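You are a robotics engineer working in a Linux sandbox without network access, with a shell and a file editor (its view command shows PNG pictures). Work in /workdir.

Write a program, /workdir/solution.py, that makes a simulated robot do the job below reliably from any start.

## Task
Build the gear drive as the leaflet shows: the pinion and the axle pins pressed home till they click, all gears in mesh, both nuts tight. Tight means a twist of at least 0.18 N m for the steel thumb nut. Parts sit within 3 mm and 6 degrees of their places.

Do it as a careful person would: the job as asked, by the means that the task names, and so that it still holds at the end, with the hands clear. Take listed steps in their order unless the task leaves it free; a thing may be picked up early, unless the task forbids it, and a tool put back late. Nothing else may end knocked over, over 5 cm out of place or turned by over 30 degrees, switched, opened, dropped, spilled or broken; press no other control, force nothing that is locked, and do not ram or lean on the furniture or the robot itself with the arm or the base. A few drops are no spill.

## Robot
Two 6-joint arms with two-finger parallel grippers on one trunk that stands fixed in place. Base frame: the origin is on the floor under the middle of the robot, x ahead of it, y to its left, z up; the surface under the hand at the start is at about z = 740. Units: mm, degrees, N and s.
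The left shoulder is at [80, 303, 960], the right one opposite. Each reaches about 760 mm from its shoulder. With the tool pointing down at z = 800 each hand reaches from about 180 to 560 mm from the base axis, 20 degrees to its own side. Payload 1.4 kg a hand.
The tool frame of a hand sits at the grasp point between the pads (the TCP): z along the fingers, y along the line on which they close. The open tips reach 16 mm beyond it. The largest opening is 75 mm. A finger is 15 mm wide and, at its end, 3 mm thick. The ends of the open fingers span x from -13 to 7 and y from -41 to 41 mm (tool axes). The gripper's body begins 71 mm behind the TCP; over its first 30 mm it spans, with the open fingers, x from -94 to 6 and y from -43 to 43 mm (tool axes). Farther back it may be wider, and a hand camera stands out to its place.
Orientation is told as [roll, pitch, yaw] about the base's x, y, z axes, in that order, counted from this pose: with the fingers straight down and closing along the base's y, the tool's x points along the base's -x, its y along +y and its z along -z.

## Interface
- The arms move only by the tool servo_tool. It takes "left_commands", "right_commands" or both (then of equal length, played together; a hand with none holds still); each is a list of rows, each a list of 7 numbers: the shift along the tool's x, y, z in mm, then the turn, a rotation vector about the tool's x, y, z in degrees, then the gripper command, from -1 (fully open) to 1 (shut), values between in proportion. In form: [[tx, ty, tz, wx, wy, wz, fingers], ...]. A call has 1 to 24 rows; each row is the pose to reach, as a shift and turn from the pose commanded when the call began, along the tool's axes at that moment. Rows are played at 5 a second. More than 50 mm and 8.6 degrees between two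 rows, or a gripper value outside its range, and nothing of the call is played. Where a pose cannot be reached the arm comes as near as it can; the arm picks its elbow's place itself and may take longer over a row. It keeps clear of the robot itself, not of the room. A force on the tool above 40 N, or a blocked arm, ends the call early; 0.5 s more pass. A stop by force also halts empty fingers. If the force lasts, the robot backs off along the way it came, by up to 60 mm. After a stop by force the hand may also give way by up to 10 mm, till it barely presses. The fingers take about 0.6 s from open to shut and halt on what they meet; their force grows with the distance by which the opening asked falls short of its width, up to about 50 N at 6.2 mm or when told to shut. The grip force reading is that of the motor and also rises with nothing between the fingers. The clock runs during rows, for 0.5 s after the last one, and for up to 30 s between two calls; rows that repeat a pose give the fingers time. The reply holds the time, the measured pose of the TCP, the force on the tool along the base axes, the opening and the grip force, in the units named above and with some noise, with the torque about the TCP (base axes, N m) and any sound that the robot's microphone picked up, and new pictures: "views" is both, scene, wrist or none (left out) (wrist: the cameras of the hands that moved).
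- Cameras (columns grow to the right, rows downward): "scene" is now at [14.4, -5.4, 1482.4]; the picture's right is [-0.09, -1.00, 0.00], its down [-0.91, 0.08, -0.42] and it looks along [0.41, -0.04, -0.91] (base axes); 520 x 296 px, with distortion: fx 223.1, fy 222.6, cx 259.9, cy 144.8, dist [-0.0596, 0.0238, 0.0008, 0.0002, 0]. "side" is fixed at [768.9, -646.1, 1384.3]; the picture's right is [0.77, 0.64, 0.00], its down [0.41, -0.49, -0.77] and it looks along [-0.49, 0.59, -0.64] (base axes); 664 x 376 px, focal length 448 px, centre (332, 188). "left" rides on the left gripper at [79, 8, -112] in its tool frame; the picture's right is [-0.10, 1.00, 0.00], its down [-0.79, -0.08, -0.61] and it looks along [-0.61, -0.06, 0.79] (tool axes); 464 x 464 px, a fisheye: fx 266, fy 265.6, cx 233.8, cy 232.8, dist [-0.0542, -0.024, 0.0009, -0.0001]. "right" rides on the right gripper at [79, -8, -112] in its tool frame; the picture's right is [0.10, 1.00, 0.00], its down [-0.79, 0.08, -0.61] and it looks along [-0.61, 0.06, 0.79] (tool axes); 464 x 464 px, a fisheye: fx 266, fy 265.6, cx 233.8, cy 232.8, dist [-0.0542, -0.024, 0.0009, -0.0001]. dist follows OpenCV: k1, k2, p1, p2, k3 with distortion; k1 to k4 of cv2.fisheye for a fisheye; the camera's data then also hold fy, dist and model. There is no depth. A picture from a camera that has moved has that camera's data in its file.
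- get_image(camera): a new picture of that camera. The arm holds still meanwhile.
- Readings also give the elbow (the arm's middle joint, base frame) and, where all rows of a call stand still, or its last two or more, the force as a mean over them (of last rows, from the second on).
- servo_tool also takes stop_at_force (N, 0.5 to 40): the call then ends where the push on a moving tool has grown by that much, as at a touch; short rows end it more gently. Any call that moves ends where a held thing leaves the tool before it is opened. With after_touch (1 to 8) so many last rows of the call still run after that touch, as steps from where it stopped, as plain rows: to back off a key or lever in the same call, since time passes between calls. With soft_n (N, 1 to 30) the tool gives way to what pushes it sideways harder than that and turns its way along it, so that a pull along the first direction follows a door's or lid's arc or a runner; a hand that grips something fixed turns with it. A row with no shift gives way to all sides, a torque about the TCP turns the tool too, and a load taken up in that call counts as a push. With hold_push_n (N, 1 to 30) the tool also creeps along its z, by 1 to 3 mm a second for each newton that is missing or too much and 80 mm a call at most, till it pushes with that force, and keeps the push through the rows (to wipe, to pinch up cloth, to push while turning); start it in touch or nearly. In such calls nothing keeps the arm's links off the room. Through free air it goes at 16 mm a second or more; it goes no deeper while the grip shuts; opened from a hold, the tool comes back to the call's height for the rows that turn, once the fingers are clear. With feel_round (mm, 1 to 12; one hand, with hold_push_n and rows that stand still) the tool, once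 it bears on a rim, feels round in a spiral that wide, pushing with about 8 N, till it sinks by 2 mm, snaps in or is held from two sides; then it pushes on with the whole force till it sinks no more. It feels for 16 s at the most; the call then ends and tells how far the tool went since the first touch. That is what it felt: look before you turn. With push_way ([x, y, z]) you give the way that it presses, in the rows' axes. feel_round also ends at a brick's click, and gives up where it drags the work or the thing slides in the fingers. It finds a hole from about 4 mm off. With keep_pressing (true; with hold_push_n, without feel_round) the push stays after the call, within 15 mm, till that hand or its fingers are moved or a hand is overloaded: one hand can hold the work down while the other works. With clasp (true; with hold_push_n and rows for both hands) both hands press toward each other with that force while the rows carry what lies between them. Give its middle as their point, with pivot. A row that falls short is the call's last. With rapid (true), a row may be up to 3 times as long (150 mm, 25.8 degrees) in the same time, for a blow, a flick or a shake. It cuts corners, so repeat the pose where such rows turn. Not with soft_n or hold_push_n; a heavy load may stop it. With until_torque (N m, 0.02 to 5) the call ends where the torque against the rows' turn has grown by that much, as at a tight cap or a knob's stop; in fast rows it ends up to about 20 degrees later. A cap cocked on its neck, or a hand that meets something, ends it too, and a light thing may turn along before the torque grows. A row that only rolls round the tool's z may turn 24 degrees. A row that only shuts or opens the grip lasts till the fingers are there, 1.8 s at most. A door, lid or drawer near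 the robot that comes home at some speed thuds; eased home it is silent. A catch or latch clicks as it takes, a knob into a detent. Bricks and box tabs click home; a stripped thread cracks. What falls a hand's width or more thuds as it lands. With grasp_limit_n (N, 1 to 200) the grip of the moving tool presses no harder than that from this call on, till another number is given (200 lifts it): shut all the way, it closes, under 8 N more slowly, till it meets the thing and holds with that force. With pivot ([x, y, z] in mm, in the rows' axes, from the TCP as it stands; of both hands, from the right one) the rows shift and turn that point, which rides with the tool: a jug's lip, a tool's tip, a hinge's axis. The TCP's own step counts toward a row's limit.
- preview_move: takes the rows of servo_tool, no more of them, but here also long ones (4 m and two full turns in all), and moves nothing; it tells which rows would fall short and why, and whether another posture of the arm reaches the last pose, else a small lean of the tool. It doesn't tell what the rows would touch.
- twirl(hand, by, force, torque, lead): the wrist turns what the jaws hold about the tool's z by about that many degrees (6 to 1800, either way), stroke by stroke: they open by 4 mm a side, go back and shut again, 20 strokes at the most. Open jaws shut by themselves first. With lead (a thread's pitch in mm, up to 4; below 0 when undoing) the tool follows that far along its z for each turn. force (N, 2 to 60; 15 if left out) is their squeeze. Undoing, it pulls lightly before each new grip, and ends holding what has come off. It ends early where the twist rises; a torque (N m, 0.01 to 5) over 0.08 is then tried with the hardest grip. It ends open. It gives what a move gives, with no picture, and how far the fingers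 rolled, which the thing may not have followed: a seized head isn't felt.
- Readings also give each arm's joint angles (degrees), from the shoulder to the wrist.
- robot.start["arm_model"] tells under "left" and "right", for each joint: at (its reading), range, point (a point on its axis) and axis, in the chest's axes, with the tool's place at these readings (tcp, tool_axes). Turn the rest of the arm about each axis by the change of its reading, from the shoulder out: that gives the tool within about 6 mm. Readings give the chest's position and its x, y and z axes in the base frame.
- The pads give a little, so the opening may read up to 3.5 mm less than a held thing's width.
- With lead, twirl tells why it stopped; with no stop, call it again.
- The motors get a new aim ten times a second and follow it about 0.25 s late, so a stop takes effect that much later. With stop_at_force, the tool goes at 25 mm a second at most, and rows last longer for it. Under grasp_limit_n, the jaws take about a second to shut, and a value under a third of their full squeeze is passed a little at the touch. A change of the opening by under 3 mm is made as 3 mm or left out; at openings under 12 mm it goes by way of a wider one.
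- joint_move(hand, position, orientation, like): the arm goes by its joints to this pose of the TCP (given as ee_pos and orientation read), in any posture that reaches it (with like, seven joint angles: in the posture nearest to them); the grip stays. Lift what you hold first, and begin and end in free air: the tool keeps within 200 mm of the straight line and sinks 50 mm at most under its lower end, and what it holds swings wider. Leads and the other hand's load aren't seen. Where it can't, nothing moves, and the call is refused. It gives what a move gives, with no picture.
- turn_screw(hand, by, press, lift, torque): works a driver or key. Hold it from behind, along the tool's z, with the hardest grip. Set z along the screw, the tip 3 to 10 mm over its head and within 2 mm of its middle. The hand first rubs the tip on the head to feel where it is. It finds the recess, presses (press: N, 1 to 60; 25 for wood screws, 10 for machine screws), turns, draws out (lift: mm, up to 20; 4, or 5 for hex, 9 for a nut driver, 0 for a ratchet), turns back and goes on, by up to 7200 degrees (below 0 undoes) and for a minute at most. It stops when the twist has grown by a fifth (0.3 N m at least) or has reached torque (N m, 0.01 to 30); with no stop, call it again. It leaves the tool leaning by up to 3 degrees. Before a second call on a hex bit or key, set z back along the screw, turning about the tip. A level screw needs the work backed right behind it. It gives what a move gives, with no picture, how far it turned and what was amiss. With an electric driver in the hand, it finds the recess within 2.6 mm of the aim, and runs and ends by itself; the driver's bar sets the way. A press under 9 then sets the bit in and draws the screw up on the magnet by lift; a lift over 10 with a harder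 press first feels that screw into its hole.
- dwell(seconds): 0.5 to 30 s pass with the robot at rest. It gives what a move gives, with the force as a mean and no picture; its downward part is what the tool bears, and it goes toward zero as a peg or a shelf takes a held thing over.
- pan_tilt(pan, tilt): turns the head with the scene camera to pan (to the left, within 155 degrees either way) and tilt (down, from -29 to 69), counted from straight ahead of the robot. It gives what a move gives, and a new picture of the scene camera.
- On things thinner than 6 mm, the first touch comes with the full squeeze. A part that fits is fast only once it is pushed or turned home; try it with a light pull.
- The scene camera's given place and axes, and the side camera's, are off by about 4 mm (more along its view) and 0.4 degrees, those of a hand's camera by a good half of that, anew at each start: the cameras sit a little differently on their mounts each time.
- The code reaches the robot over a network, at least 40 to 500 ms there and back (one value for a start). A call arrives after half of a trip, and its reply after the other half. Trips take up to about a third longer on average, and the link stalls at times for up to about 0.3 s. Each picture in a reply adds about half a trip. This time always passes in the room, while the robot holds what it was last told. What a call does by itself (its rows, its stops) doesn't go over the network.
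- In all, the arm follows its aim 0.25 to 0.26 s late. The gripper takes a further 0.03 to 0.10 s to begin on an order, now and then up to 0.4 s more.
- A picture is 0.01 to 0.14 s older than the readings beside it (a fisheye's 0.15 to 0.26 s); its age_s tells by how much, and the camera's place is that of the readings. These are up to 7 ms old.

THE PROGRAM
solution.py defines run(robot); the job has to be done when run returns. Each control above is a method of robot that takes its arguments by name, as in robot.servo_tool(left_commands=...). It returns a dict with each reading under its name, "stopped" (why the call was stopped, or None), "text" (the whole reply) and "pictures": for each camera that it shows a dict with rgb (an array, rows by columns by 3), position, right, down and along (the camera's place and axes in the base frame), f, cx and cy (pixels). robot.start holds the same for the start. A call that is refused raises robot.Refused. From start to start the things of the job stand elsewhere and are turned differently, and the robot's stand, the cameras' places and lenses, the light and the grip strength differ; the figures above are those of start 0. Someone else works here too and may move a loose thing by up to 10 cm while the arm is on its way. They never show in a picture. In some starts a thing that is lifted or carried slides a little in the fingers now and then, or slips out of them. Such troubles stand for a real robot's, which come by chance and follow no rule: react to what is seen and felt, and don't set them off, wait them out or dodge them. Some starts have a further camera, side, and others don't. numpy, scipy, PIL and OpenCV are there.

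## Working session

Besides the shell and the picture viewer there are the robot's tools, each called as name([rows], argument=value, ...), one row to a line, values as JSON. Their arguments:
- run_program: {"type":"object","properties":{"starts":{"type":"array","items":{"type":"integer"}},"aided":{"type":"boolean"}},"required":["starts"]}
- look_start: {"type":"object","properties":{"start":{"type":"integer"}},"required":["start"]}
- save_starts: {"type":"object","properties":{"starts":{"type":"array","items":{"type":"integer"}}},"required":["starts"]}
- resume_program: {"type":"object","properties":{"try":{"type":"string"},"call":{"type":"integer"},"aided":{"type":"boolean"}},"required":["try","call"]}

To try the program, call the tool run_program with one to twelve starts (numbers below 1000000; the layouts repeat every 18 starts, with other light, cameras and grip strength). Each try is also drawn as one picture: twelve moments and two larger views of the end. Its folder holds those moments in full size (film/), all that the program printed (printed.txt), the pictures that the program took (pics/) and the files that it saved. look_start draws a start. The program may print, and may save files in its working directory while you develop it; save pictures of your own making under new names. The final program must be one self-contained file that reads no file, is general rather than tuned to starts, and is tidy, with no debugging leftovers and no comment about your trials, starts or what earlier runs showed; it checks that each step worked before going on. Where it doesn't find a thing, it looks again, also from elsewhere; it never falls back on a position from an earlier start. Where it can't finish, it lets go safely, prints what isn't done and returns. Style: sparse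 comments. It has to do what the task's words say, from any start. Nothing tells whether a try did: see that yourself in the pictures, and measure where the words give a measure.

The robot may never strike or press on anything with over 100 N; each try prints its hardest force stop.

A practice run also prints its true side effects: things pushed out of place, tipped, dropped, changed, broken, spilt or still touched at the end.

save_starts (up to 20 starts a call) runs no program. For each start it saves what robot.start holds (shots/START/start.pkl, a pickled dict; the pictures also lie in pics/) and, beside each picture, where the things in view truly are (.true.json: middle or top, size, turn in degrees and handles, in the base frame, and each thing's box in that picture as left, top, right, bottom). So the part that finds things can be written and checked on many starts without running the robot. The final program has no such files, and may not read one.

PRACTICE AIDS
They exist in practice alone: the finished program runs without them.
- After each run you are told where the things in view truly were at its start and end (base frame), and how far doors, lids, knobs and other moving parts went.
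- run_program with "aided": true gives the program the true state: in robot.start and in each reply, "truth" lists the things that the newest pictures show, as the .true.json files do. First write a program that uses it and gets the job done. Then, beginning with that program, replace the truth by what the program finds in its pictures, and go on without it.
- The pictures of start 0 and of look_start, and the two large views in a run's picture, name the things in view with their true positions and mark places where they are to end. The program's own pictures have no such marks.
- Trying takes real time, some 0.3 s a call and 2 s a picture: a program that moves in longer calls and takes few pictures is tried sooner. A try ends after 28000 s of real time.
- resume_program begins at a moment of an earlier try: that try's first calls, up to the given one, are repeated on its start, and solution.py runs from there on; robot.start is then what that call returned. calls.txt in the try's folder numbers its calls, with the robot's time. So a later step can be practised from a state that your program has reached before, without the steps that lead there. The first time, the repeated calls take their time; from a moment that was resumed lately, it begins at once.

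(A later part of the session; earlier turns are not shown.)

```bash
cd /workdir; cat src/j_*.py
```

```text
# ---------------------------------------------------------------- handling parts

TILTS = np.array([-35, -25, -16, -8, 0, 8, 16, 25, 33, 40, 47, 54])
SPOTS = [(90, -110), (300, -100), (300, 110), (90, 130)]


@dataclass
class Seat:
    """Where a part belongs. Its foot meets its mate at the height mouth, and is in once it is depth below it.

    It gets below deepest unpressed only beside its mate. pitch is the turn after which it fits again, 0 for any.
    """
    pose: np.ndarray
    mouth: float
    pitch: float = 0
    depth: float = 4
    deepest: float = np.inf
    clicks: bool = False

    @property
    def lift(self):
        return self.mouth - self.pose[2, 3]


@dataclass
class Grasp:
    cost: float
    arm: Arm = None
    thing: Thing = None
    grip: Grip = None
    yaw: float = 0
    tilt: float = 0

    @property
    def pose(self):
        thing = self.thing
        start = thing.pose if thing.shape.keyed or thing.astray else frame(thing.pose[:3, 3])
        return start @ self.grip.hand(self.yaw, self.tilt)


@dataclass(eq=False)
class Held:
    """A part in the fingers, with its pose in the hand's frame now and as it was taken, or as it was last felt."""
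    shape: Shape
    grip: Grip
    pose: np.ndarray
    taken: np.ndarray
    felt: bool = False


def slips(ahead=(0,), up=(0,), tips=(0,)):
    """Small motions that the fingers leave a part: ahead, up, and tipping about the line on which they close."""
    return grid(ahead, [0], up, [0], tips, [0])


def overlap(hand, shape, pose):
    """How far the fingertips reach below the top of a part."""
    return moved(pose, surface(shape.cylinders))[:, 2].max() - moved(hand, [(-7, 0, 16), (7, 0, 16)])[:, 2].min()


class Worker(Bench):
    """Finds, takes and sets parts."""

    def look(self, arm):
        view = arm.view()
        self.sight_plate(arm, view)
        return view

    def look_at(self, spot, arm=None, height=200, scatter=0, unlike=(), tilt=0):
        """A picture of this spot from above, far from those in unlike; None where the arm cannot take one."""
        arm = arm or self.arms[int(moved(inverse(self.arms[0].chain.stand), (*spot[:2], 0))[1] < 0)]
        for _ in range(3):
            joints, options = self.viewpoints(arm, [spot], (-30, -20, -10, 0, 10, 20, 30, 40), height)
            if not len(joints):
                break
            costs = abs(joints[:, 5]) / 3 + abs(options[:, 2] - tilt) + self.random.uniform(0, scatter, len(joints))
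            if unlike:
                eyes = moved(arm.chain.pose(joints), arm.mount[None, :3, 3])
                costs -= norm(eyes - [view.pose[:3, 3] for view in unlike]).min(1)
            with suppress(Trouble):
                self.use(arm)
                self.travel(arm, joints[costs.argmin()], hold=3, opening=75)
                return self.look(arm)
        return None

    def survey(self, arm, scatter=0):
        """Pictures of this arm's half of the mat."""
        spots = np.array(SPOTS) * (-1 if arm.side == 'left' else 1, 1) + self.random.uniform(-scatter, scatter, (4, 2))
        return [view for spot in spots if (view := self.look_at(spot, arm, 200 - scatter, scatter))]

    def prepare(self):
        self.find_stand()
        views = []
        for arm in self.arms:
            self.calibrate(arm)
            views += self.survey(arm)
        for arm in self.arms:
            arm.chain.base = twist(sum(other.chain.errors[:6] for other in self.arms) / 3) @ arm.chain.stand
        self.update(views, strict=False)
        for score, pose in candidates(STAND, views):
            if score > 0.4 and self.vacant(pose[:3, 3]):
                self.things.append(Thing(STAND, pose, True))
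        for scatter, arm in product((30, 60), self.arms[::-1]):
            if not all(map(self.all_found, PARTS)) and (views := self.survey(arm, scatter)):
                self.update(views, 260, strict=False)
        self.things += [Thing(RESTS, bar.pose, True) for bar in self.loose(BAR) if bar.shape is BAR]

    def all_found(self, shape):
        return len(self.loose(shape)) >= self.wanted[shape.name]

    def hunt(self, shape, views):
        """Searches for a part that has fallen over or onto something: by its colour, then by its outline from near."""
        def clues(views):
            solids = [(thing.pose, thing.shape.cylinders) for thing in known] + [(np.eye(4), Plate.fittings)]
            return [evidence(view, shape, solids) for view in views]

        def guess(views, clues, place):
            score, pose = fit_blob(shape, views, clues, place)
            if score and shape is PIN and upturned_pin(views, pose) > 0:
                pose = pose @ PIN.flip
            inside = score and shape is PIN and min(thing.gap(middle(pose)) for thing in known) < 0
            return (0 if inside else score), pose

        def middle(pose):
            return moved(pose, surface(shape.cylinders)).mean(0)

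        known = [thing for thing in [self.plate] + self.things if not thing.lost]
        far, best = clues(views), (0.3 if shape is PIN else 0.36, None)
        guesses = [guess(views, far, place) for place in blobs(views, far)[:6]]
        for score, pose in sorted(guesses, key=lambda pair: -pair[0])[:3]:
            trace('blob', score, pose is not None and pose[:3, 3])
            if score < max(0.15, best[0] - 0.2):
                break
            place, near = middle(pose), []
            for _ in range(4):
                if view := self.look_at(place, None, 110 + place[2], 20, near):
                    near.append(view)
                    self.update([view], 260)
                if self.all_found(shape):
                    return
            best = max(best, guess(near, clues(near), place), key=lambda pair: pair[0])
            trace('stray', best[0], best[1] is not None and (best[1][:3, 3], best[1][:3, 2]))
        if best[1] is not None:
            self.register(Thing(shape, best[1], astray=True))

    def check_holders(self):
        """A pin that slips as it is lifted drops back into its holder, where it takes several pictures to tell."""
        holders, views = [thing for thing in self.things if thing.shape is HOLDER], []
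        for _ in range(4):
            views += filter(None, [self.look_at(holders[-1].pose[:2, 3], None, 150, 20, views)])
        for holder in holders:
            shares = [self.confirm([view], Thing(PIN, holder.pose)) for view in views]
            trace('holder', holder.pose[:2, 3], shares)
            if self.lost(PIN) and np.median([0.4] + [share for share in shares if share is not None]) > 0.42:
                self.things.remove(holder)
                self.register(Thing(STOOD_PIN, holder.pose))

    def seek(self, shape):
        """The loose things of a kind. Looks for those that are gone, first where they were."""
        if shape is PIN and any(thing.shape is PIN for thing in self.lost(PIN)):
            self.check_holders()
        views = []
        for thing in self.lost(shape):
            for scatter in (0, 50, 50):
                spot = thing.pose[:2, 3] + self.random.uniform(-scatter, scatter, 2)
                if not self.all_found(shape) and (view := self.look_at(spot, None, 180, scatter)):
                    views.append(view)
                    self.update(views[-3:], 400)
        for scatter in (0, 40, 60):
            for arm in self.arms:
                if not self.all_found(shape) and (seen := self.survey(arm, scatter)):
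                    views += seen
                    self.update(seen, strict=not scatter)
            if views and not self.all_found(shape):
                self.hunt(shape, views[-14:])
            if self.loose(shape):
                return self.loose(shape)
        raise Trouble(f'no {shape.name} is to be seen')

    def check_nuts(self, nuts, scatter):
        """From straight above a nut looks the same either way up, so each is looked at aslant."""
        for nut in nuts:
            if not nut.astray and (view := self.look_at(nut.pose[:2, 3], None, 80, scatter, tilt=30)):
                self.update([view], 260)
        return not any(nut.lost or nut not in self.things for nut in nuts)

    def sight_held(self, arm, view, start, spread, scan=()):
        """Where the picture shows the part to be in the hand, in whose shade a pale part may look dark."""
        def model(eye, coarse):
            edges = shape.edges(eye, coarse)
            edges[:, 9:] *= coarse or shape.step != LIGHT
            return edges

        shape, hand, view = arm.held.shape, inverse(start), copy(view)
        pivot = frame(moved(hand, PAD)[2] * UP, hand_yaw(hand) * UP)
        view.held, view.opening = [], view.opening + 1.4
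        found = measure(view, shape, model, inverse(arm.mount) @ start, spread, pivot, scan=scan)
        return arm.mount @ found.pose, found

    def holds(self, arm):
        return arm.opening > 0.7 * arm.held.grip.width - 1

    def check_hold(self, arm):
        """Looks at the plate and at the part in the fingers, which may have slid."""
        held = arm.held
        if not self.holds(arm):
            raise Trouble(f'the {held.shape.name} has slipped out of the fingers')
        view = self.look(arm)
        pose, found = self.sight_held(arm, view, held.taken, (0.5, 0.4, 1.2, 0.3, 0.6, 1.5))
        if found.share > 0.35:
            held.pose = pose
        shape = held.shape
        scan = slips(up=(0,) if held.felt else np.arange(-12, 5, 1.5), tips=shape.tips)
        spread = (1.2, 0.5, 0.5 if held.felt else 5, 0.4, max(3, max(shape.tips) / 2), 2)
        slid, other = self.sight_held(arm, view, held.taken, spread, scan)
        far = norm(other.values[:3]) > 2 or abs(other.values[4]) > 2
        if far and other.share > SURE and shape.rating(view, other) > shape.convincing * shape.rating(view, found) + 2:
            trace('slid', untwist(inverse(held.taken) @ slid), shape.rating(view, found), shape.rating(view, other), other.share)
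            held.pose = held.taken = slid

    def effort(self, arm, poses, lift, opening, without=()):
        """How awkward it is to work in each pose and to rise from it; infinite where it cannot be done."""
        joints, good = arm.chain.reach(poses)
        costs = np.full(len(poses), np.inf)
        if good.any():
            poses, joints, points = poses[good], joints[good], hand_points(round(opening))
            higher, solved = arm.chain.solve(raised(poses, lift), joints)
            gaps = self.gap(arm, poses, opening, without)
            wrist = moved(arm.chain.stand, arm.chain.links(joints)[1][:, 3:])[..., 2].min(1)
            possible = (solved & arm.chain.roomy(higher) & (gaps > 1.8) & (wrist > 85)
                        & (moved(poses, points)[..., 2].min(1) > 2))
            strain = np.maximum(0, 65 - higher[:, 2]) / 2 + np.maximum(0, abs(higher[:, 5]) - 60) / 5
            to_plinth = box_gap(moved(arm.chain.read(joints), points), *PLINTH).min(1)
            sight = moved(inverse(arm.chain.base) @ poses, [PAD, arm.mount[:3, 3]]).swapaxes(0, 1)
            risk = (np.interp(to_plinth, (-20, 0, 7, 16), (400, 150, 30, 0)) + 30 * behind_plinth(*sight)
                    + 25 * arm.misgiving(poses))
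            costs[good] = np.where(possible, strain + risk + 60 / np.maximum(gaps, 1), np.inf)
        return costs

    def plan(self, thing, seat=None):
        """The best grasp of a thing with which it also goes to its seat, if one is given."""
        best = Grasp(np.inf)
        for arm in self.arms:
            for grip in thing.shape.grips:
                if grip.cost >= best.cost or grip.ahead and seat is not None:
                    continue
                hands = grip.hand(*grid(grip.yaws, TILTS).T)
                opening = grip.width + grip.spare
                start = thing.pose if thing.shape.keyed else frame(thing.pose[:3, 3])
                costs = self.effort(arm, start @ hands, max(25, thing.shape.height - grip.floor + 12), opening, [thing])
                costs = costs.reshape(-1, len(TILTS)) + np.maximum(TILTS, -TILTS / 2) + grip.cost
                if seat is not None and costs.min() < np.inf:
                    put = self.effort(arm, seat.pose @ hands, seat.lift + 16, opening, [thing])
                    put = put.reshape(-1, len(TILTS)) + 2 * np.maximum(TILTS - 25, 0)
                    put += 100 * (abs(TILTS) > thing.shape.steepest)
                    costs += put if thing.shape.keyed else put.min(0)
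                i, j = np.unravel_index(costs.argmin(), costs.shape)
                if costs[i, j] < best.cost:
                    best = Grasp(costs[i, j], arm, thing, grip, grip.yaws[i], TILTS[j])
        return best

    def plan_rescue(self, thing):
        """The best grasp round the widest part of a thing that is astray or hemmed in, to right it the most."""
        shape = thing.shape
        _, y, radius, foot, top = np.transpose(shape.cylinders)
        width = 2 * max(abs(y) + radius)
        levels = [np.maximum((foot + top) / 2 + 2, top - 6)[radius.argmax()]]
        if shape.slender:
            levels = np.linspace(shape.height - 14, 12, 3)
        yaws, tilts = grid(shape.grips[0].yaws, np.arange(-180, 180, 4)).T
        slants = (thing.pose @ hand_pose((0, 0, 0), yaws, tilts))[:, 2]
        level_jaws = (abs(slants[:, 1]) < 0.4) & (slants[:, 2] < -0.55)
        yaws, tilts, slants = yaws[level_jaws], tilts[level_jaws], slants[level_jaws]
        left = abs(tilts - np.clip(tilts, *shape.set_tilts))
        left = 45 * (left > 0) if shape.slender else left
        best = Grasp(np.inf)
        for level, beyond, spare in product(levels, (0, -5, 5), (16, 6)):
            low = max(0, 9.3 - moved(thing.pose, level * UP)[2])
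            for arm, lift in product(self.arms, (0, 3, 6)):
                grip = Pinch(width, 0, min(spare, 75 - width), beyond=beyond,
                             middle=level * UP + (low + lift) * thing.pose[2, :3])
                costs = self.effort(arm, thing.pose @ grip.hand(yaws, tilts), 25, width + grip.spare, [thing])
                costs += 4 * left + 3 * lift + 150 * abs(slants[:, 1]) + 30 * abs(slants[:, 0])
                if costs.min(initial=np.inf) < best.cost:
                    best = Grasp(costs.min(), arm, thing, grip, yaws[costs.argmin()], tilts[costs.argmin()])
            if best.arm:
                break
        return best

    def straddle(self, arm, pose, over, low):
        """Gets the open fingers evenly round a part, at most low below pose; after a miss it aims off by as much."""
        offset = np.zeros(3)
        for attempt in range(6):
            if attempt:
                hover = frame(offset) @ self.above(arm, pose, over)
                arm.glide(hover, 4, hold=0)
                arm.settle(hover, 1.5)
            descends = arm.miss(pose)[2] < -5
            for _ in range(2):
                arm.glide(frame(offset) @ pose, 2.5)
                miss = arm.miss(pose)
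                if miss[2] > -1.2:
                    break
            trace('grip', attempt, miss, arm.force)
            if miss[2] + offset[2] < -4:
                break
            if norm(miss[:2]) < 2.3 + attempt / 5 and -2.5 < miss[2] < low + attempt / 8:
                return
            offset = np.clip(offset + descends * miss * (0.5, 0.5, 0.7), (-2.5, -2.5, -1), (2.5, 2.5, 4))
        raise Trouble('the fingers do not get down round a part')

    def pick(self, grasp):
        """Closes the fingers on a thing, after a look from high above it and one from close by."""
        def hover():
            return self.above(arm, grasp.pose, over)

        arm, thing, grip = grasp.arm, grasp.thing, grasp.grip
        shape, opening = thing.shape, grip.width + grip.spare
        over = overlap(grasp.pose, shape, thing.pose) + 6
        self.use(arm)
        way_down = self.way_up(arm, arm.chain.reach(hover())[0], 80)[::-1]
        self.travel(arm, way_down[0], hold=3, opening=opening, grasp_limit_n=200)
        for near in (False, True):
            before = grasp.pose
            if near:
                arm.follow(way_down[1:] or way_down, hold=0)
                arm.settle(hover(), 1.5)
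            self.update([self.look(arm)], 200 if near else 280)
            if thing.lost or thing not in self.things or norm(untwist(inverse(before) @ grasp.pose)) > 15:
                raise Trouble(f'the {shape.name} is not where it was')
            if self.gap(arm, grasp.pose, opening, [thing])[0] < 0.5:
                raise Trouble(f'something is in the way of the {shape.name}')
        if norm(arm.miss(hover())[:2]) > 1.5:
            arm.settle(hover(), 1.2)
        thing.lost = not thing.fixed
        if shape is STOOD_PIN:
            thing.shape = PIN
            self.things.append(Thing(HOLDER, thing.pose, True))
        self.straddle(arm, grasp.pose, over, 1.3 if 5 < grip.floor < 20 else 3.5)
        arm.rest(opening=0, hold=3)
        if not -4.5 - 3 * thing.astray < arm.opening - grip.width < 1.5 + 3 * thing.astray:
            self.let_go(arm, opening, over + 10)
            raise Trouble(f'the fingers did not close on the {shape.name}')
        view = self.look(arm)
        pose = inverse(arm.pose) @ thing.pose
        pose[1, 3] -= moved(pose, moved(inverse(pose), PAD)[2] * UP + (grip.ahead, 0, 0))[1]
        arm.held = Held(shape, grip, pose, pose)
        pose, found = self.sight_held(arm, view, pose, (1.5, 0.5, 0.5, 0.4, 0.3, 3))
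        if found.share > 0.35 and not thing.astray:
            arm.held.pose = arm.held.taken = pose
        self.things.remove(thing)
        self.wanted[shape.name] -= not thing.fixed
        arm.held.shape = thing.shape

    def let_go(self, arm, opening, rise):
        arm.rest(hold=1)
        arm.rest(opening=opening, hold=3)
        arm.held = None
        with suppress(Trouble):
            arm.glide(self.above(arm, arm.pose, rise), 6)

    def release(self, arm):
        held = arm.held
        self.let_go(arm, held.grip.width + held.grip.spare, overlap(arm.pose, held.shape, self.foot(arm)) + 14)

    def foot(self, arm):
        return arm.pose @ arm.held.pose

    def height(self, arm):
        return moved(self.foot(arm), arm.held.shape.feet)[:, 2].max()

    def hand_at(self, arm, seat, yaw):
        """The hand's pose that has the held part on its seat, looking as near toward yaw as that allows."""
        turn = wrapped(yaw - hand_yaw(seat.pose @ inverse(arm.held.pose)))
        if seat.pitch:
            turn = np.round(turn / seat.pitch) * seat.pitch
        return seat.pose @ spin(turn) @ inverse(arm.held.pose)

    def bring(self, arm, seat):
        """Carries the held part to over its seat; gives the hand's yaw there."""
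        grip = arm.held.grip
        hands = self.hand_at(arm, seat, np.arange(0, 360, 5))
        costs = self.effort(arm, raised(hands, 2.5), seat.lift + 12, grip.width + grip.spare)
        if costs.min() == np.inf:
            raise Trouble(f'the {arm.held.shape.name} cannot be brought to its place as it is held')
        hand = hands[np.argmin(costs + abs(wrapped(hand_yaw(hands) - 90)) / 30)]
        self.travel(arm, arm.chain.reach(raised(hand, seat.lift + 15))[0], settle=True)
        return hand_yaw(hand)

    def free_poses(self, arm, stance, centre):
        """Poses on the mat near centre in which the held part can be put down, with what each costs."""
        held = arm.held
        radius = max(np.hypot(x, y) + r for x, y, r, _, _ in held.shape.cylinders)
        spots = grid(np.arange(-350, 351, 35), np.arange(-165, 166, 33), [4])
        room = np.minimum.reduce([room_gap(spots + height * UP, arm.chain.base) for height in (0, 45)]
                                 + [thing.gap(spots) for thing in self.things])
        spots = spots[room > min(radius, 45) + 18 + lean(stance) / 6] * (1, 1, 0)
        spots = spots[np.argsort(norm(spots - centre))[:40]]
        poses = frame(spots[:, None], np.outer(np.arange(0, 360, 30), UP)) @ stance
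        hands = poses.reshape(-1, 4, 4) @ inverse(held.pose)
        costs = self.effort(arm, raised(hands, 4), 16, held.grip.width + 16)
        good = costs < np.inf
        costs[good] += np.where(self.gap(arm, hands[good], 0, load=held) > 8, 0, np.inf)
        costs = costs.reshape(poses.shape[:2]) + (norm(spots - centre) / 12 + 60 * (abs(spots[:, 1]) > 150))[:, None]
        if lean(stance) > 80:
            costs += 40 * (1 + poses[..., 1, 2])
        elif not held.shape.keyed:
            costs[costs > costs.min(1, keepdims=True)] = np.inf
        return sorted(zip(costs[costs < np.inf], poses[costs < np.inf]), key=lambda pair: pair[0])

    def stances(self, arm):
        """Poses of the held part over a spot of the mat: as upright as the hand allows, then less so.

        An upturned part is turned till it will settle on its foot, for which the hand has to stay higher.
        A slender one is laid down instead.
        """
        held = arm.held
        tilt = np.degrees(np.arctan2(-held.pose[0, 2], -held.pose[2, 2]))
        tips = [tilt - np.clip(tilt, *np.multiply(held.shape.set_tilts, share)) for share in (1, 0.8, 0.5)]
        if held.shape.slender:
            stands = abs(tips[0]) < 3 and moved(inverse(held.pose), PAD)[2] > 25
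            tips = [0] * int(stands) + [90 * np.sign(tilt)] + tips
        else:
            tips = [np.clip(tips[0], -most, most) for most in (62, 68)] + tips
        for tip in dict.fromkeys(tips if isinstance(held.grip, Pinch) else [0] + tips):
            stance = frame(turn=tip * held.pose[1, :3])
            hand = moved(stance @ inverse(held.pose), hand_points(round(held.grip.width + 16)))
            yield raised(stance, -min(moved(stance, surface(held.shape.cylinders))[:, 2].min(), hand[:, 2].min() - 1))

    def set_down(self, arm, seat=None):
        """Stands the held part on a free spot of the mat, if possible one from which it gets to its seat."""
        held, pinched = arm.held, isinstance(arm.held.grip, Pinch)
        shape = LYING_BAR if held.shape is BAR else held.shape
        centre = np.r_[(self.foot(arm) if seat is None else seat.pose)[0, 3], -60, 0]
        choices = next(filter(None, (self.free_poses(arm, stance, centre) for stance in self.stances(arm))), None)
        if not choices:
            raise Trouble(f'there is no room to put the {shape.name} down')
        pose, tip = choices[0][1], lean(choices[0][1])
        if tip > 80 or seat is not None and not pinched:
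            plan = self.plan_rescue if tip > 80 else partial(self.plan, seat=seat)
            costs = [cost + min(plan(Thing(shape, pose, astray=tip > 80)).cost, 500) for cost, pose in choices[:14]]
            pose = choices[np.argmin(costs)][1]
        self.travel(arm, arm.chain.reach(raised(pose @ inverse(held.pose), 16))[0], settle=True)
        goal = pose @ inverse(held.pose)
        if not pinched:
            self.check_hold(arm)
            goal = self.hand_at(arm, Seat(pose, 0), hand_yaw(goal))
        trace('set down', tip, pose[:3, 3], lean(goal @ FINGERS_DOWN))
        arm.settle(raised(goal, 6), 2)
        arm.glide(raised(goal, -3), 1.5)
        thing = Thing(shape, frame((*self.foot(arm)[:2, 3], 0), heading(self.foot(arm)) * UP), lost=pinched or tip > 5)
        held.grip = replace(held.grip, spare=16)
        self.release(arm)
        self.things.append(thing)
        self.wanted[shape.name] += 1
        self.update([self.look(arm)], 200)

    def fetch(self, shape, seat):
        """Takes a part so that it can go to its seat, by way of another spot if need be; gives the arm."""
        dearest = np.inf if shape is PIN else 110
        for attempt in range(6):
            things = self.seek(shape)
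            if shape is NUT and not self.check_nuts(things, 15 * attempt):
                continue
            if strays := [thing for thing in things if thing.astray]:
                things, grasp, direct = strays, self.plan_rescue(strays[0]), False
            else:
                grasp = min((self.plan(thing, seat) for thing in things), key=lambda grasp: grasp.cost)
                direct, dearest = grasp.cost < dearest, np.inf
                if not direct:
                    grasp = min((self.plan(thing) for thing in things), key=lambda grasp: grasp.cost)
                if grasp.arm is None and shape is not PIN:
                    things[0].astray = True
                    grasp = self.plan_rescue(things[0])
            trace('plan', direct, grasp.cost, grasp.arm and grasp.arm.side, grasp.yaw, grasp.tilt)
            if grasp.cost == np.inf:
                for thing in things:
                    thing.lost = True
                break
            self.pick(grasp)
            grasp.arm.glide(self.above(grasp.arm, grasp.arm.pose, 22), 4)
            if direct:
                return grasp.arm
            self.set_down(grasp.arm, seat)
        raise Trouble(f'there is no way to take the {shape.name} to its place')

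    def lose(self, shape, pose):
        """Notes that a part has to be looked for again, first round this pose."""
        self.things.append(Thing(shape, frame((*pose[:2, 3], 0)), lost=True))
        self.wanted[shape.name] += 1

    def recover(self):
        """Gets the hands empty and clear."""
        for arm in self.arms:
            for _ in range(4):
                with suppress(Trouble):
                    if arm.held and self.holds(arm):
                        self.set_down(arm)
                    elif arm.held:
                        self.lose(arm.held.shape, self.foot(arm))
                        arm.held = None
                    if arm.grip == 1:
                        arm.rest(opening=arm.opening + 10, hold=3)
                    self.park(arm)
                    break
            if arm.held:
                raise Trouble(f'the {arm.held.shape.name} cannot be put down')
```

```bash
cd /workdir; cat src/i_*.py src/g_*.py
```

```text
# ---------------------------------------------------------------- the workplace

HOME = np.array([-35, -8, 104, 76, 90, 0.0])
SURE, LIKELY = 0.45, 0.52
ON_MAT = (3, 3, 0.7, 0.2, 0.2, 3)


@dataclass(eq=False)
class Thing:
    """A thing is fixed if it is not to be fetched, lost if it is not at its pose, astray if it has fallen over."""
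    shape: Shape
    pose: np.ndarray
    fixed: bool = False
    lost: bool = False
    astray: bool = False

    def gap(self, points):
        local = moved(inverse(self.pose), points.reshape(-1, 3))
        return cylinder_gap(local, self.shape.cylinders).reshape(points.shape[:-1])


class Bench:
    """Both arms and what is known of the things before them."""

    def __init__(self, robot):
        self.robot = robot
        self.arms = [Arm(robot, 'left'), Arm(robot, 'right')]
        self.plate = Thing(Plate(), np.eye(4), True)
        self.things = []
        self.wanted = dict(KIT)
        self.random = np.random.default_rng(0)

    def gap(self, arm, poses, opening, without=(), load=None):
        """The least room round the hand in each of these poses, the mat aside."""
        points = hand_points(round(opening))
        if load:
            points = np.vstack([points, moved(load.pose, surface(load.shape.cylinders))])
        points = moved(np.reshape(poses, (-1, 4, 4)), points)
        gaps = room_gap(points, arm.chain.base)
        for thing in [self.plate] + self.things:
            if thing not in without:
                near = (norm(points - thing.pose[:3, 3]) < extent(thing.shape) + 25)
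                gaps[near] = np.minimum(gaps[near], thing.gap(points[near]))
        return gaps.min(1, initial=25)

    def lowest(self, arm, poses, opening=None):
        points = hand_points(round(arm.opening if opening is None else opening))
        if arm.held:
            points = np.vstack([points, moved(arm.held.pose, surface(arm.held.shape.cylinders))])
        return moved(poses, points)[..., 2].min(-1)

    def above(self, arm, pose, height):
        """A pose this much higher; beside the plinth it is also farther from that."""
        beside = moved(inverse(arm.chain.base), pose[:3, 3])[0] < PLINTH[1, 0] + 40
        aside = np.multiply.outer(beside * np.minimum(0.75 * height, 27), arm.chain.stand[:3, 0])
        return frame(aside) @ raised(pose, height)

    def way_up(self, arm, joints, floor):
        """Joints that lift the hand and its load above floor, straight up as far as that goes."""
        path, pose = [joints], arm.chain.pose(joints)
        heights = np.arange(20, floor - self.lowest(arm, pose) + 20, 20)
        if len(heights):
            for higher, solved in zip(*arm.chain.solve(self.above(arm, pose, heights), joints)):
                if not (solved and higher[2] > 28):
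                    break
                path.append(higher)
        while self.lowest(arm, arm.chain.pose(path[-1])) < floor - 1 and len(path) < 30:
            path.append(np.minimum(path[-1] + (0, -3, 0, 3, 0, 0), arm.chain.limits[:, 1] - 3))
        return path

    def travel(self, arm, goal, settle=False, **options):
        """Moves to these joints over everything that stands in the way."""
        ending = arm.run_up(goal) if settle else [goal]
        opening = max(arm.opening, options.get('opening') or 0)
        for floor in (80, 115, 160, 210):
            up, down = self.way_up(arm, arm.joints, floor), self.way_up(arm, ending[0], floor)
            count = int(abs(down[-1] - up[-1]).max() / 1.5) + 2
            across = arm.chain.pose(np.linspace(up[-1], down[-1], count))
            if min(self.gap(arm, across, opening, load=arm.held).min(), self.lowest(arm, across).min()) > 16:
                break
        else:
            raise Trouble(f'there is no free way for the {arm.side} arm')
        shares = (1 - np.cos(np.linspace(0, np.pi, count // 4 + 2)[1:, None])) / 2
        arm.follow(up[1:] + list(up[-1] + shares * (down[-1] - up[-1])) + down[-2::-1] + list(ending[1:]),
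                   learn=settle, **options)

    def park(self, arm):
        if abs(arm.joints - HOME).max() > 5:
            self.travel(arm, HOME, hold=0)
            arm.jump(HOME)

    def use(self, arm):
        for other in self.arms:
            if other is not arm:
                self.park(other)

    def unhidden(self, thing, edges, eye):
        """The edges of a thing that no other thing hides."""
        for other in [self.plate] + self.things:
            if other is not thing and not other.lost:
                to_other = inverse(other.pose) @ thing.pose
                wider = np.array(other.shape.cylinders, float) + (0, 0, 1, 0, 0.5)
                edges = edges[~blocked(moved(to_other, edges[:, :3]), moved(to_other, eye), wider)]
        return edges

    def sight_plate(self, arm, view):
        """Corrects the arm's model by where the picture shows the plate."""
        cov = arm.chain.doubt(arm.joints, arm.mount)[1]
        vague = np.trace(cov[:3, :3]) > 30
        for attempt in range(8 if vague else 1):
            start = self.random.multivariate_normal(np.zeros(6), cov) if attempt else None
            found = fit(view, lambda eye, coarse: self.unhidden(self.plate, Plate().edges(eye, coarse), eye),
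                        lambda values: inverse(view.pose @ twist(values)), cov, start)
            if found.share > 0.65 and found.hits.sum() > (120 if vague else 40):
                arm.chain.learn(arm.joints, arm.mount, found.values, found.cov)
                view.pose = arm.pose @ arm.mount
                return True
        return False

    def showing(self, view, thing):
        """The share of a thing's edges that a picture can show."""
        pose = inverse(view.pose) @ thing.pose
        edges = thing.shape.edges(inverse(pose)[:3, 3], True)
        free = self.unhidden(thing, edges, inverse(pose)[:3, 3])
        return view.shows(moved(pose, free[:, :3])).sum() / len(edges)

    def sight(self, view, thing, spread, fresh=False):
        """Where the picture shows a standing thing, and how well it fits there."""
        found = measure(view, thing.shape,
                        lambda eye, coarse: self.unhidden(thing, thing.shape.edges(eye, coarse), eye),
                        inverse(view.pose) @ thing.pose, spread, fresh=fresh)
        return view.pose @ found.pose, found

    def confirm(self, views, thing, fresh=False):
        """Checks a loose thing in its best picture and corrects its pose. Gives the share of edges found."""
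        ranks = [(self.showing(view, thing), norm(view.pose[:3, 3] - thing.pose[:3, 3]), view) for view in views]
        showing, distance, view = max(ranks, key=lambda rank: rank[0] ** 2 / rank[1])
        if showing < 0.55 or distance > 480:
            return None
        pose, found = max((self.sight(view, thing, ON_MAT, anew) for anew in {fresh, fresh or thing.shape.keyed}),
                          key=lambda pair: pair[1].hits.sum())
        if thing.shape is NUT and distance < 260:
            upturned = measure(view, NUT, NUT.upturned_edges, inverse(view.pose) @ thing.pose, ON_MAT)
            if upturned.share > max(found.share, 0.65):
                thing.pose, thing.astray = frame((*(view.pose @ upturned.pose)[:2, 3], 0)) @ NUT.flip, True
                return upturned.share
        if found.share > SURE:
            thing.pose = frame((*pose[:2, 3], thing.pose[2, 3]), heading(pose) * UP)
            if thing.shape is PIN and upturned_pin([view], thing.pose) > 0.2:
                thing.pose, thing.astray = thing.pose @ PIN.flip, True
        return found.share

    def update(self, views, near=np.inf, strict=True):
        """Checks the loose things in these pictures, and searches them for what is missing."""
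        def least(shape):
            return shape.certain if strict else LIKELY

        for thing in self.things:
            distance = min(norm(view.pose[:3, 3] - thing.pose[:3, 3]) for view in views)
            if distance < near and not (thing.fixed or thing.astray):
                share = self.confirm(views, thing)
                thing.lost = thing.lost if share is None else share < (least(thing.shape) if thing.lost else SURE)
        for shape in PARTS:
            count = self.wanted[shape.name]
            missing = count - len(self.loose(shape))
            if missing <= 0:
                continue
            finds = []
            for score, pose in [pair for pair in candidates(shape, views) if self.vacant(pair[1][:3, 3])][:missing + 3]:
                thing = Thing(shape, pose)
                share = self.confirm(views, thing, fresh=True) or 0
                footless = shape is PIN and abs(upturned_pin(views, thing.pose)) < 0.2
                if share > least(shape) and score * share > 0.22 and not footless:
                    finds.append((score * share, thing))
            for _, thing in sorted(finds, key=lambda pair: -pair[0]):
                if len(self.loose(shape)) < count and self.vacant(thing.pose[:3, 3]):
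                    self.register(thing)

    def register(self, thing):
        """Takes in a find, in place of the nearest lost thing of its kind."""
        if lost := self.lost(thing.shape):
            self.things.remove(min(lost, key=lambda other: norm(other.pose[:3, 3] - thing.pose[:3, 3])))
        self.things.append(thing)

    def lost(self, shape):
        return [thing for thing in self.things if thing.shape.name == shape.name and thing.lost]

    def loose(self, shape):
        return [thing for thing in self.things if thing.shape.name == shape.name and not (thing.fixed or thing.lost)]

    def vacant(self, place):
        column = np.array([(*place[:2], z) for z in (3, 14)])
        return ((abs(place[0]) > 133 or abs(place[1]) > 48)
                and all(thing.lost or thing.gap(column).min() > 3 for thing in self.things))

    def viewpoints(self, arm, spots, tilts, height):
        """Joints from which the hand's camera sees one of these spots."""
        options = grid(range(len(spots)), np.arange(0, 360, 20), tilts)
        poses = hand_pose((0, 0, height), options[:, 1], options[:, 2])
        eyes, ways = moved(poses, arm.mount[None, :3, 3])[:, 0], poses[:, :3, :3] @ (-0.26, 0, 0.97)
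        seen = eyes - ways * eyes[:, 2:] / ways[:, 2:]
        shifts = np.c_[np.array(spots, float)[options[:, 0].astype(int), :2] - seen[:, :2], np.zeros(len(seen))]
        poses = frame(shifts) @ poses
        joints, good = arm.chain.reach(poses)
        good &= ~behind_plinth(*(moved(inverse(arm.chain.base), points + shifts) for points in (seen, eyes)))
        good &= arm.misgiving(poses) < 0.7
        good[good] = (self.gap(arm, poses[good], 75) > 20) & (self.lowest(arm, poses[good], 75) > height - 45)
        return joints[good], options[good]

    def find_stand(self):
        for arm in self.arms:
            arm.jump(HOME)
        for pan, tilt in ((0, 60), (15, 55), (-15, 55), (0, 45), (0, 68)):
            plate = find_plate(View(self.robot.pan_tilt(pan=pan, tilt=tilt)['pictures']['scene']), 745)
            if plate is not None:
                for arm in self.arms:
                    arm.chain.stand = arm.chain.base = inverse(plate)
                return
        raise Trouble('the base plate is not to be seen')

    def calibrate(self, arm):
        """Looks at the plate from the postures in which the arm's model is least sure."""
        self.use(arm)
        seen = mounted = 0
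        for attempt in range(14):
            if seen < 2:
                joints, options = self.viewpoints(arm, [(0, 0)], (10, 25), 170)
                order = np.argsort(abs(wrapped(options[:, 1] - 90)) + abs(joints[:, 5]) / 2 + options[:, 2])
                goal = joints[order[attempt % len(order)]]
            else:
                joints, _ = self.viewpoints(arm, [(-50, 0), (50, 0)], (-15, 0, 20, 40), 135)
                goal = max(joints, key=lambda q: np.linalg.slogdet(arm.chain.doubt(q, arm.mount)[1])[1])
            self.travel(arm, goal, hold=3, opening=75)
            view = arm.view()
            mounted += mounted < 3 and arm.fit_mount(view)
            seen += mounted and self.sight_plate(arm, view)
            if seen == 8:
                return
        if seen < 4:
            raise Trouble(f'the {arm.side} camera does not find the plate')


# ---------------------------------------------------------------- keeping clear

def box_points(low, high, gap):
    axes = [np.linspace(a, b, int(np.ceil((b - a) / gap)) + 1) for a, b in zip(low, high)]
    points = grid(*axes)
    return points[((points == low) | (points == high)).any(1)]


@cache
def hand_points(opening):
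    """Points on the fingers, the gripper's body, the camera and the wrist."""
    points = [box_points((-94, -43, -66), (6, 43, -66), 7.2), box_points((-94, -43, -101), (6, 43, -80), 21.5),
              box_points((70, -20, -136), (101, 20, -105), 11),
              box_points((-80, -36, -240), (-8, 36, -120), 36), box_points((0, -10, -126), (70, 10, -116), 20)]
    for depth in np.r_[0:60:5, 59, 62, 66, 76]:
        back, inner, outer = finger_back(depth), opening / 2, opening / 2 + finger_thickness(depth)
        ring = grid(np.linspace(back, 7, int((7 - back) / (5 + depth / 10)) + 2),
                    np.linspace(inner, outer, 2 + depth // 25))
        ring = ring[np.isin(ring[:, 0], (back, 7)) | np.isin(ring[:, 1], (inner, outer))]
        ring = np.c_[ring, np.full(len(ring), 16 - depth)]
        points += [ring, ring * (1, -1, 1)]
    return np.vstack(points)


def box_gap(points, low, high):
    outside = np.maximum(low - points, points - high)
    return norm(np.maximum(outside, 0)) + np.minimum(outside.max(-1), 0)


def cylinder_gap(points, cylinders):
    x, y, radius, foot, top = np.asarray(cylinders, float).T
    side = np.hypot(points[..., :1] - x, points[..., 1:2] - y) - radius
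    end = np.maximum(foot - points[..., 2:], points[..., 2:] - top)
    return (np.hypot(np.maximum(side, 0), np.maximum(end, 0)) + np.minimum(np.maximum(side, end), 0)).min(-1)


def room_gap(points, robot):
    """Room between points and the plate with its cleats, the leaflet, the robot's plinth and its arms' feet."""
    x, y, z = np.moveaxis(points, -1, 0)
    leaflet = np.maximum(0.86 * (245 - y) + 0.51 * z, abs(x) - 215)
    ring = np.maximum(abs(np.hypot(x - RING, y) - 28) - 2.8, z - RING_TOP)
    in_robot = moved(inverse(robot), points)
    plate = [box_gap(points, (-a, -b, -5), (a, b, DECK)) for a, b in ((131, 46), (83, 57), (145, 32))]
    return np.minimum.reduce([*plate, ring, leaflet - 10, box_gap(in_robot, *PLINTH),
                              cylinder_gap(in_robot, [(60, side, 70, 857, 1020) for side in (-300, 300)])])


def extent(shape):
    x, y, radius, _, top = np.asarray(shape.cylinders, float).T
    return np.hypot(np.hypot(x, y) + radius, top).max()


def surface(cylinders):
    return np.vstack([(x, y, z) + radius * radial(np.arange(0, 360, 30))
                      for x, y, radius, foot, top in cylinders for z in (foot, top)])
```

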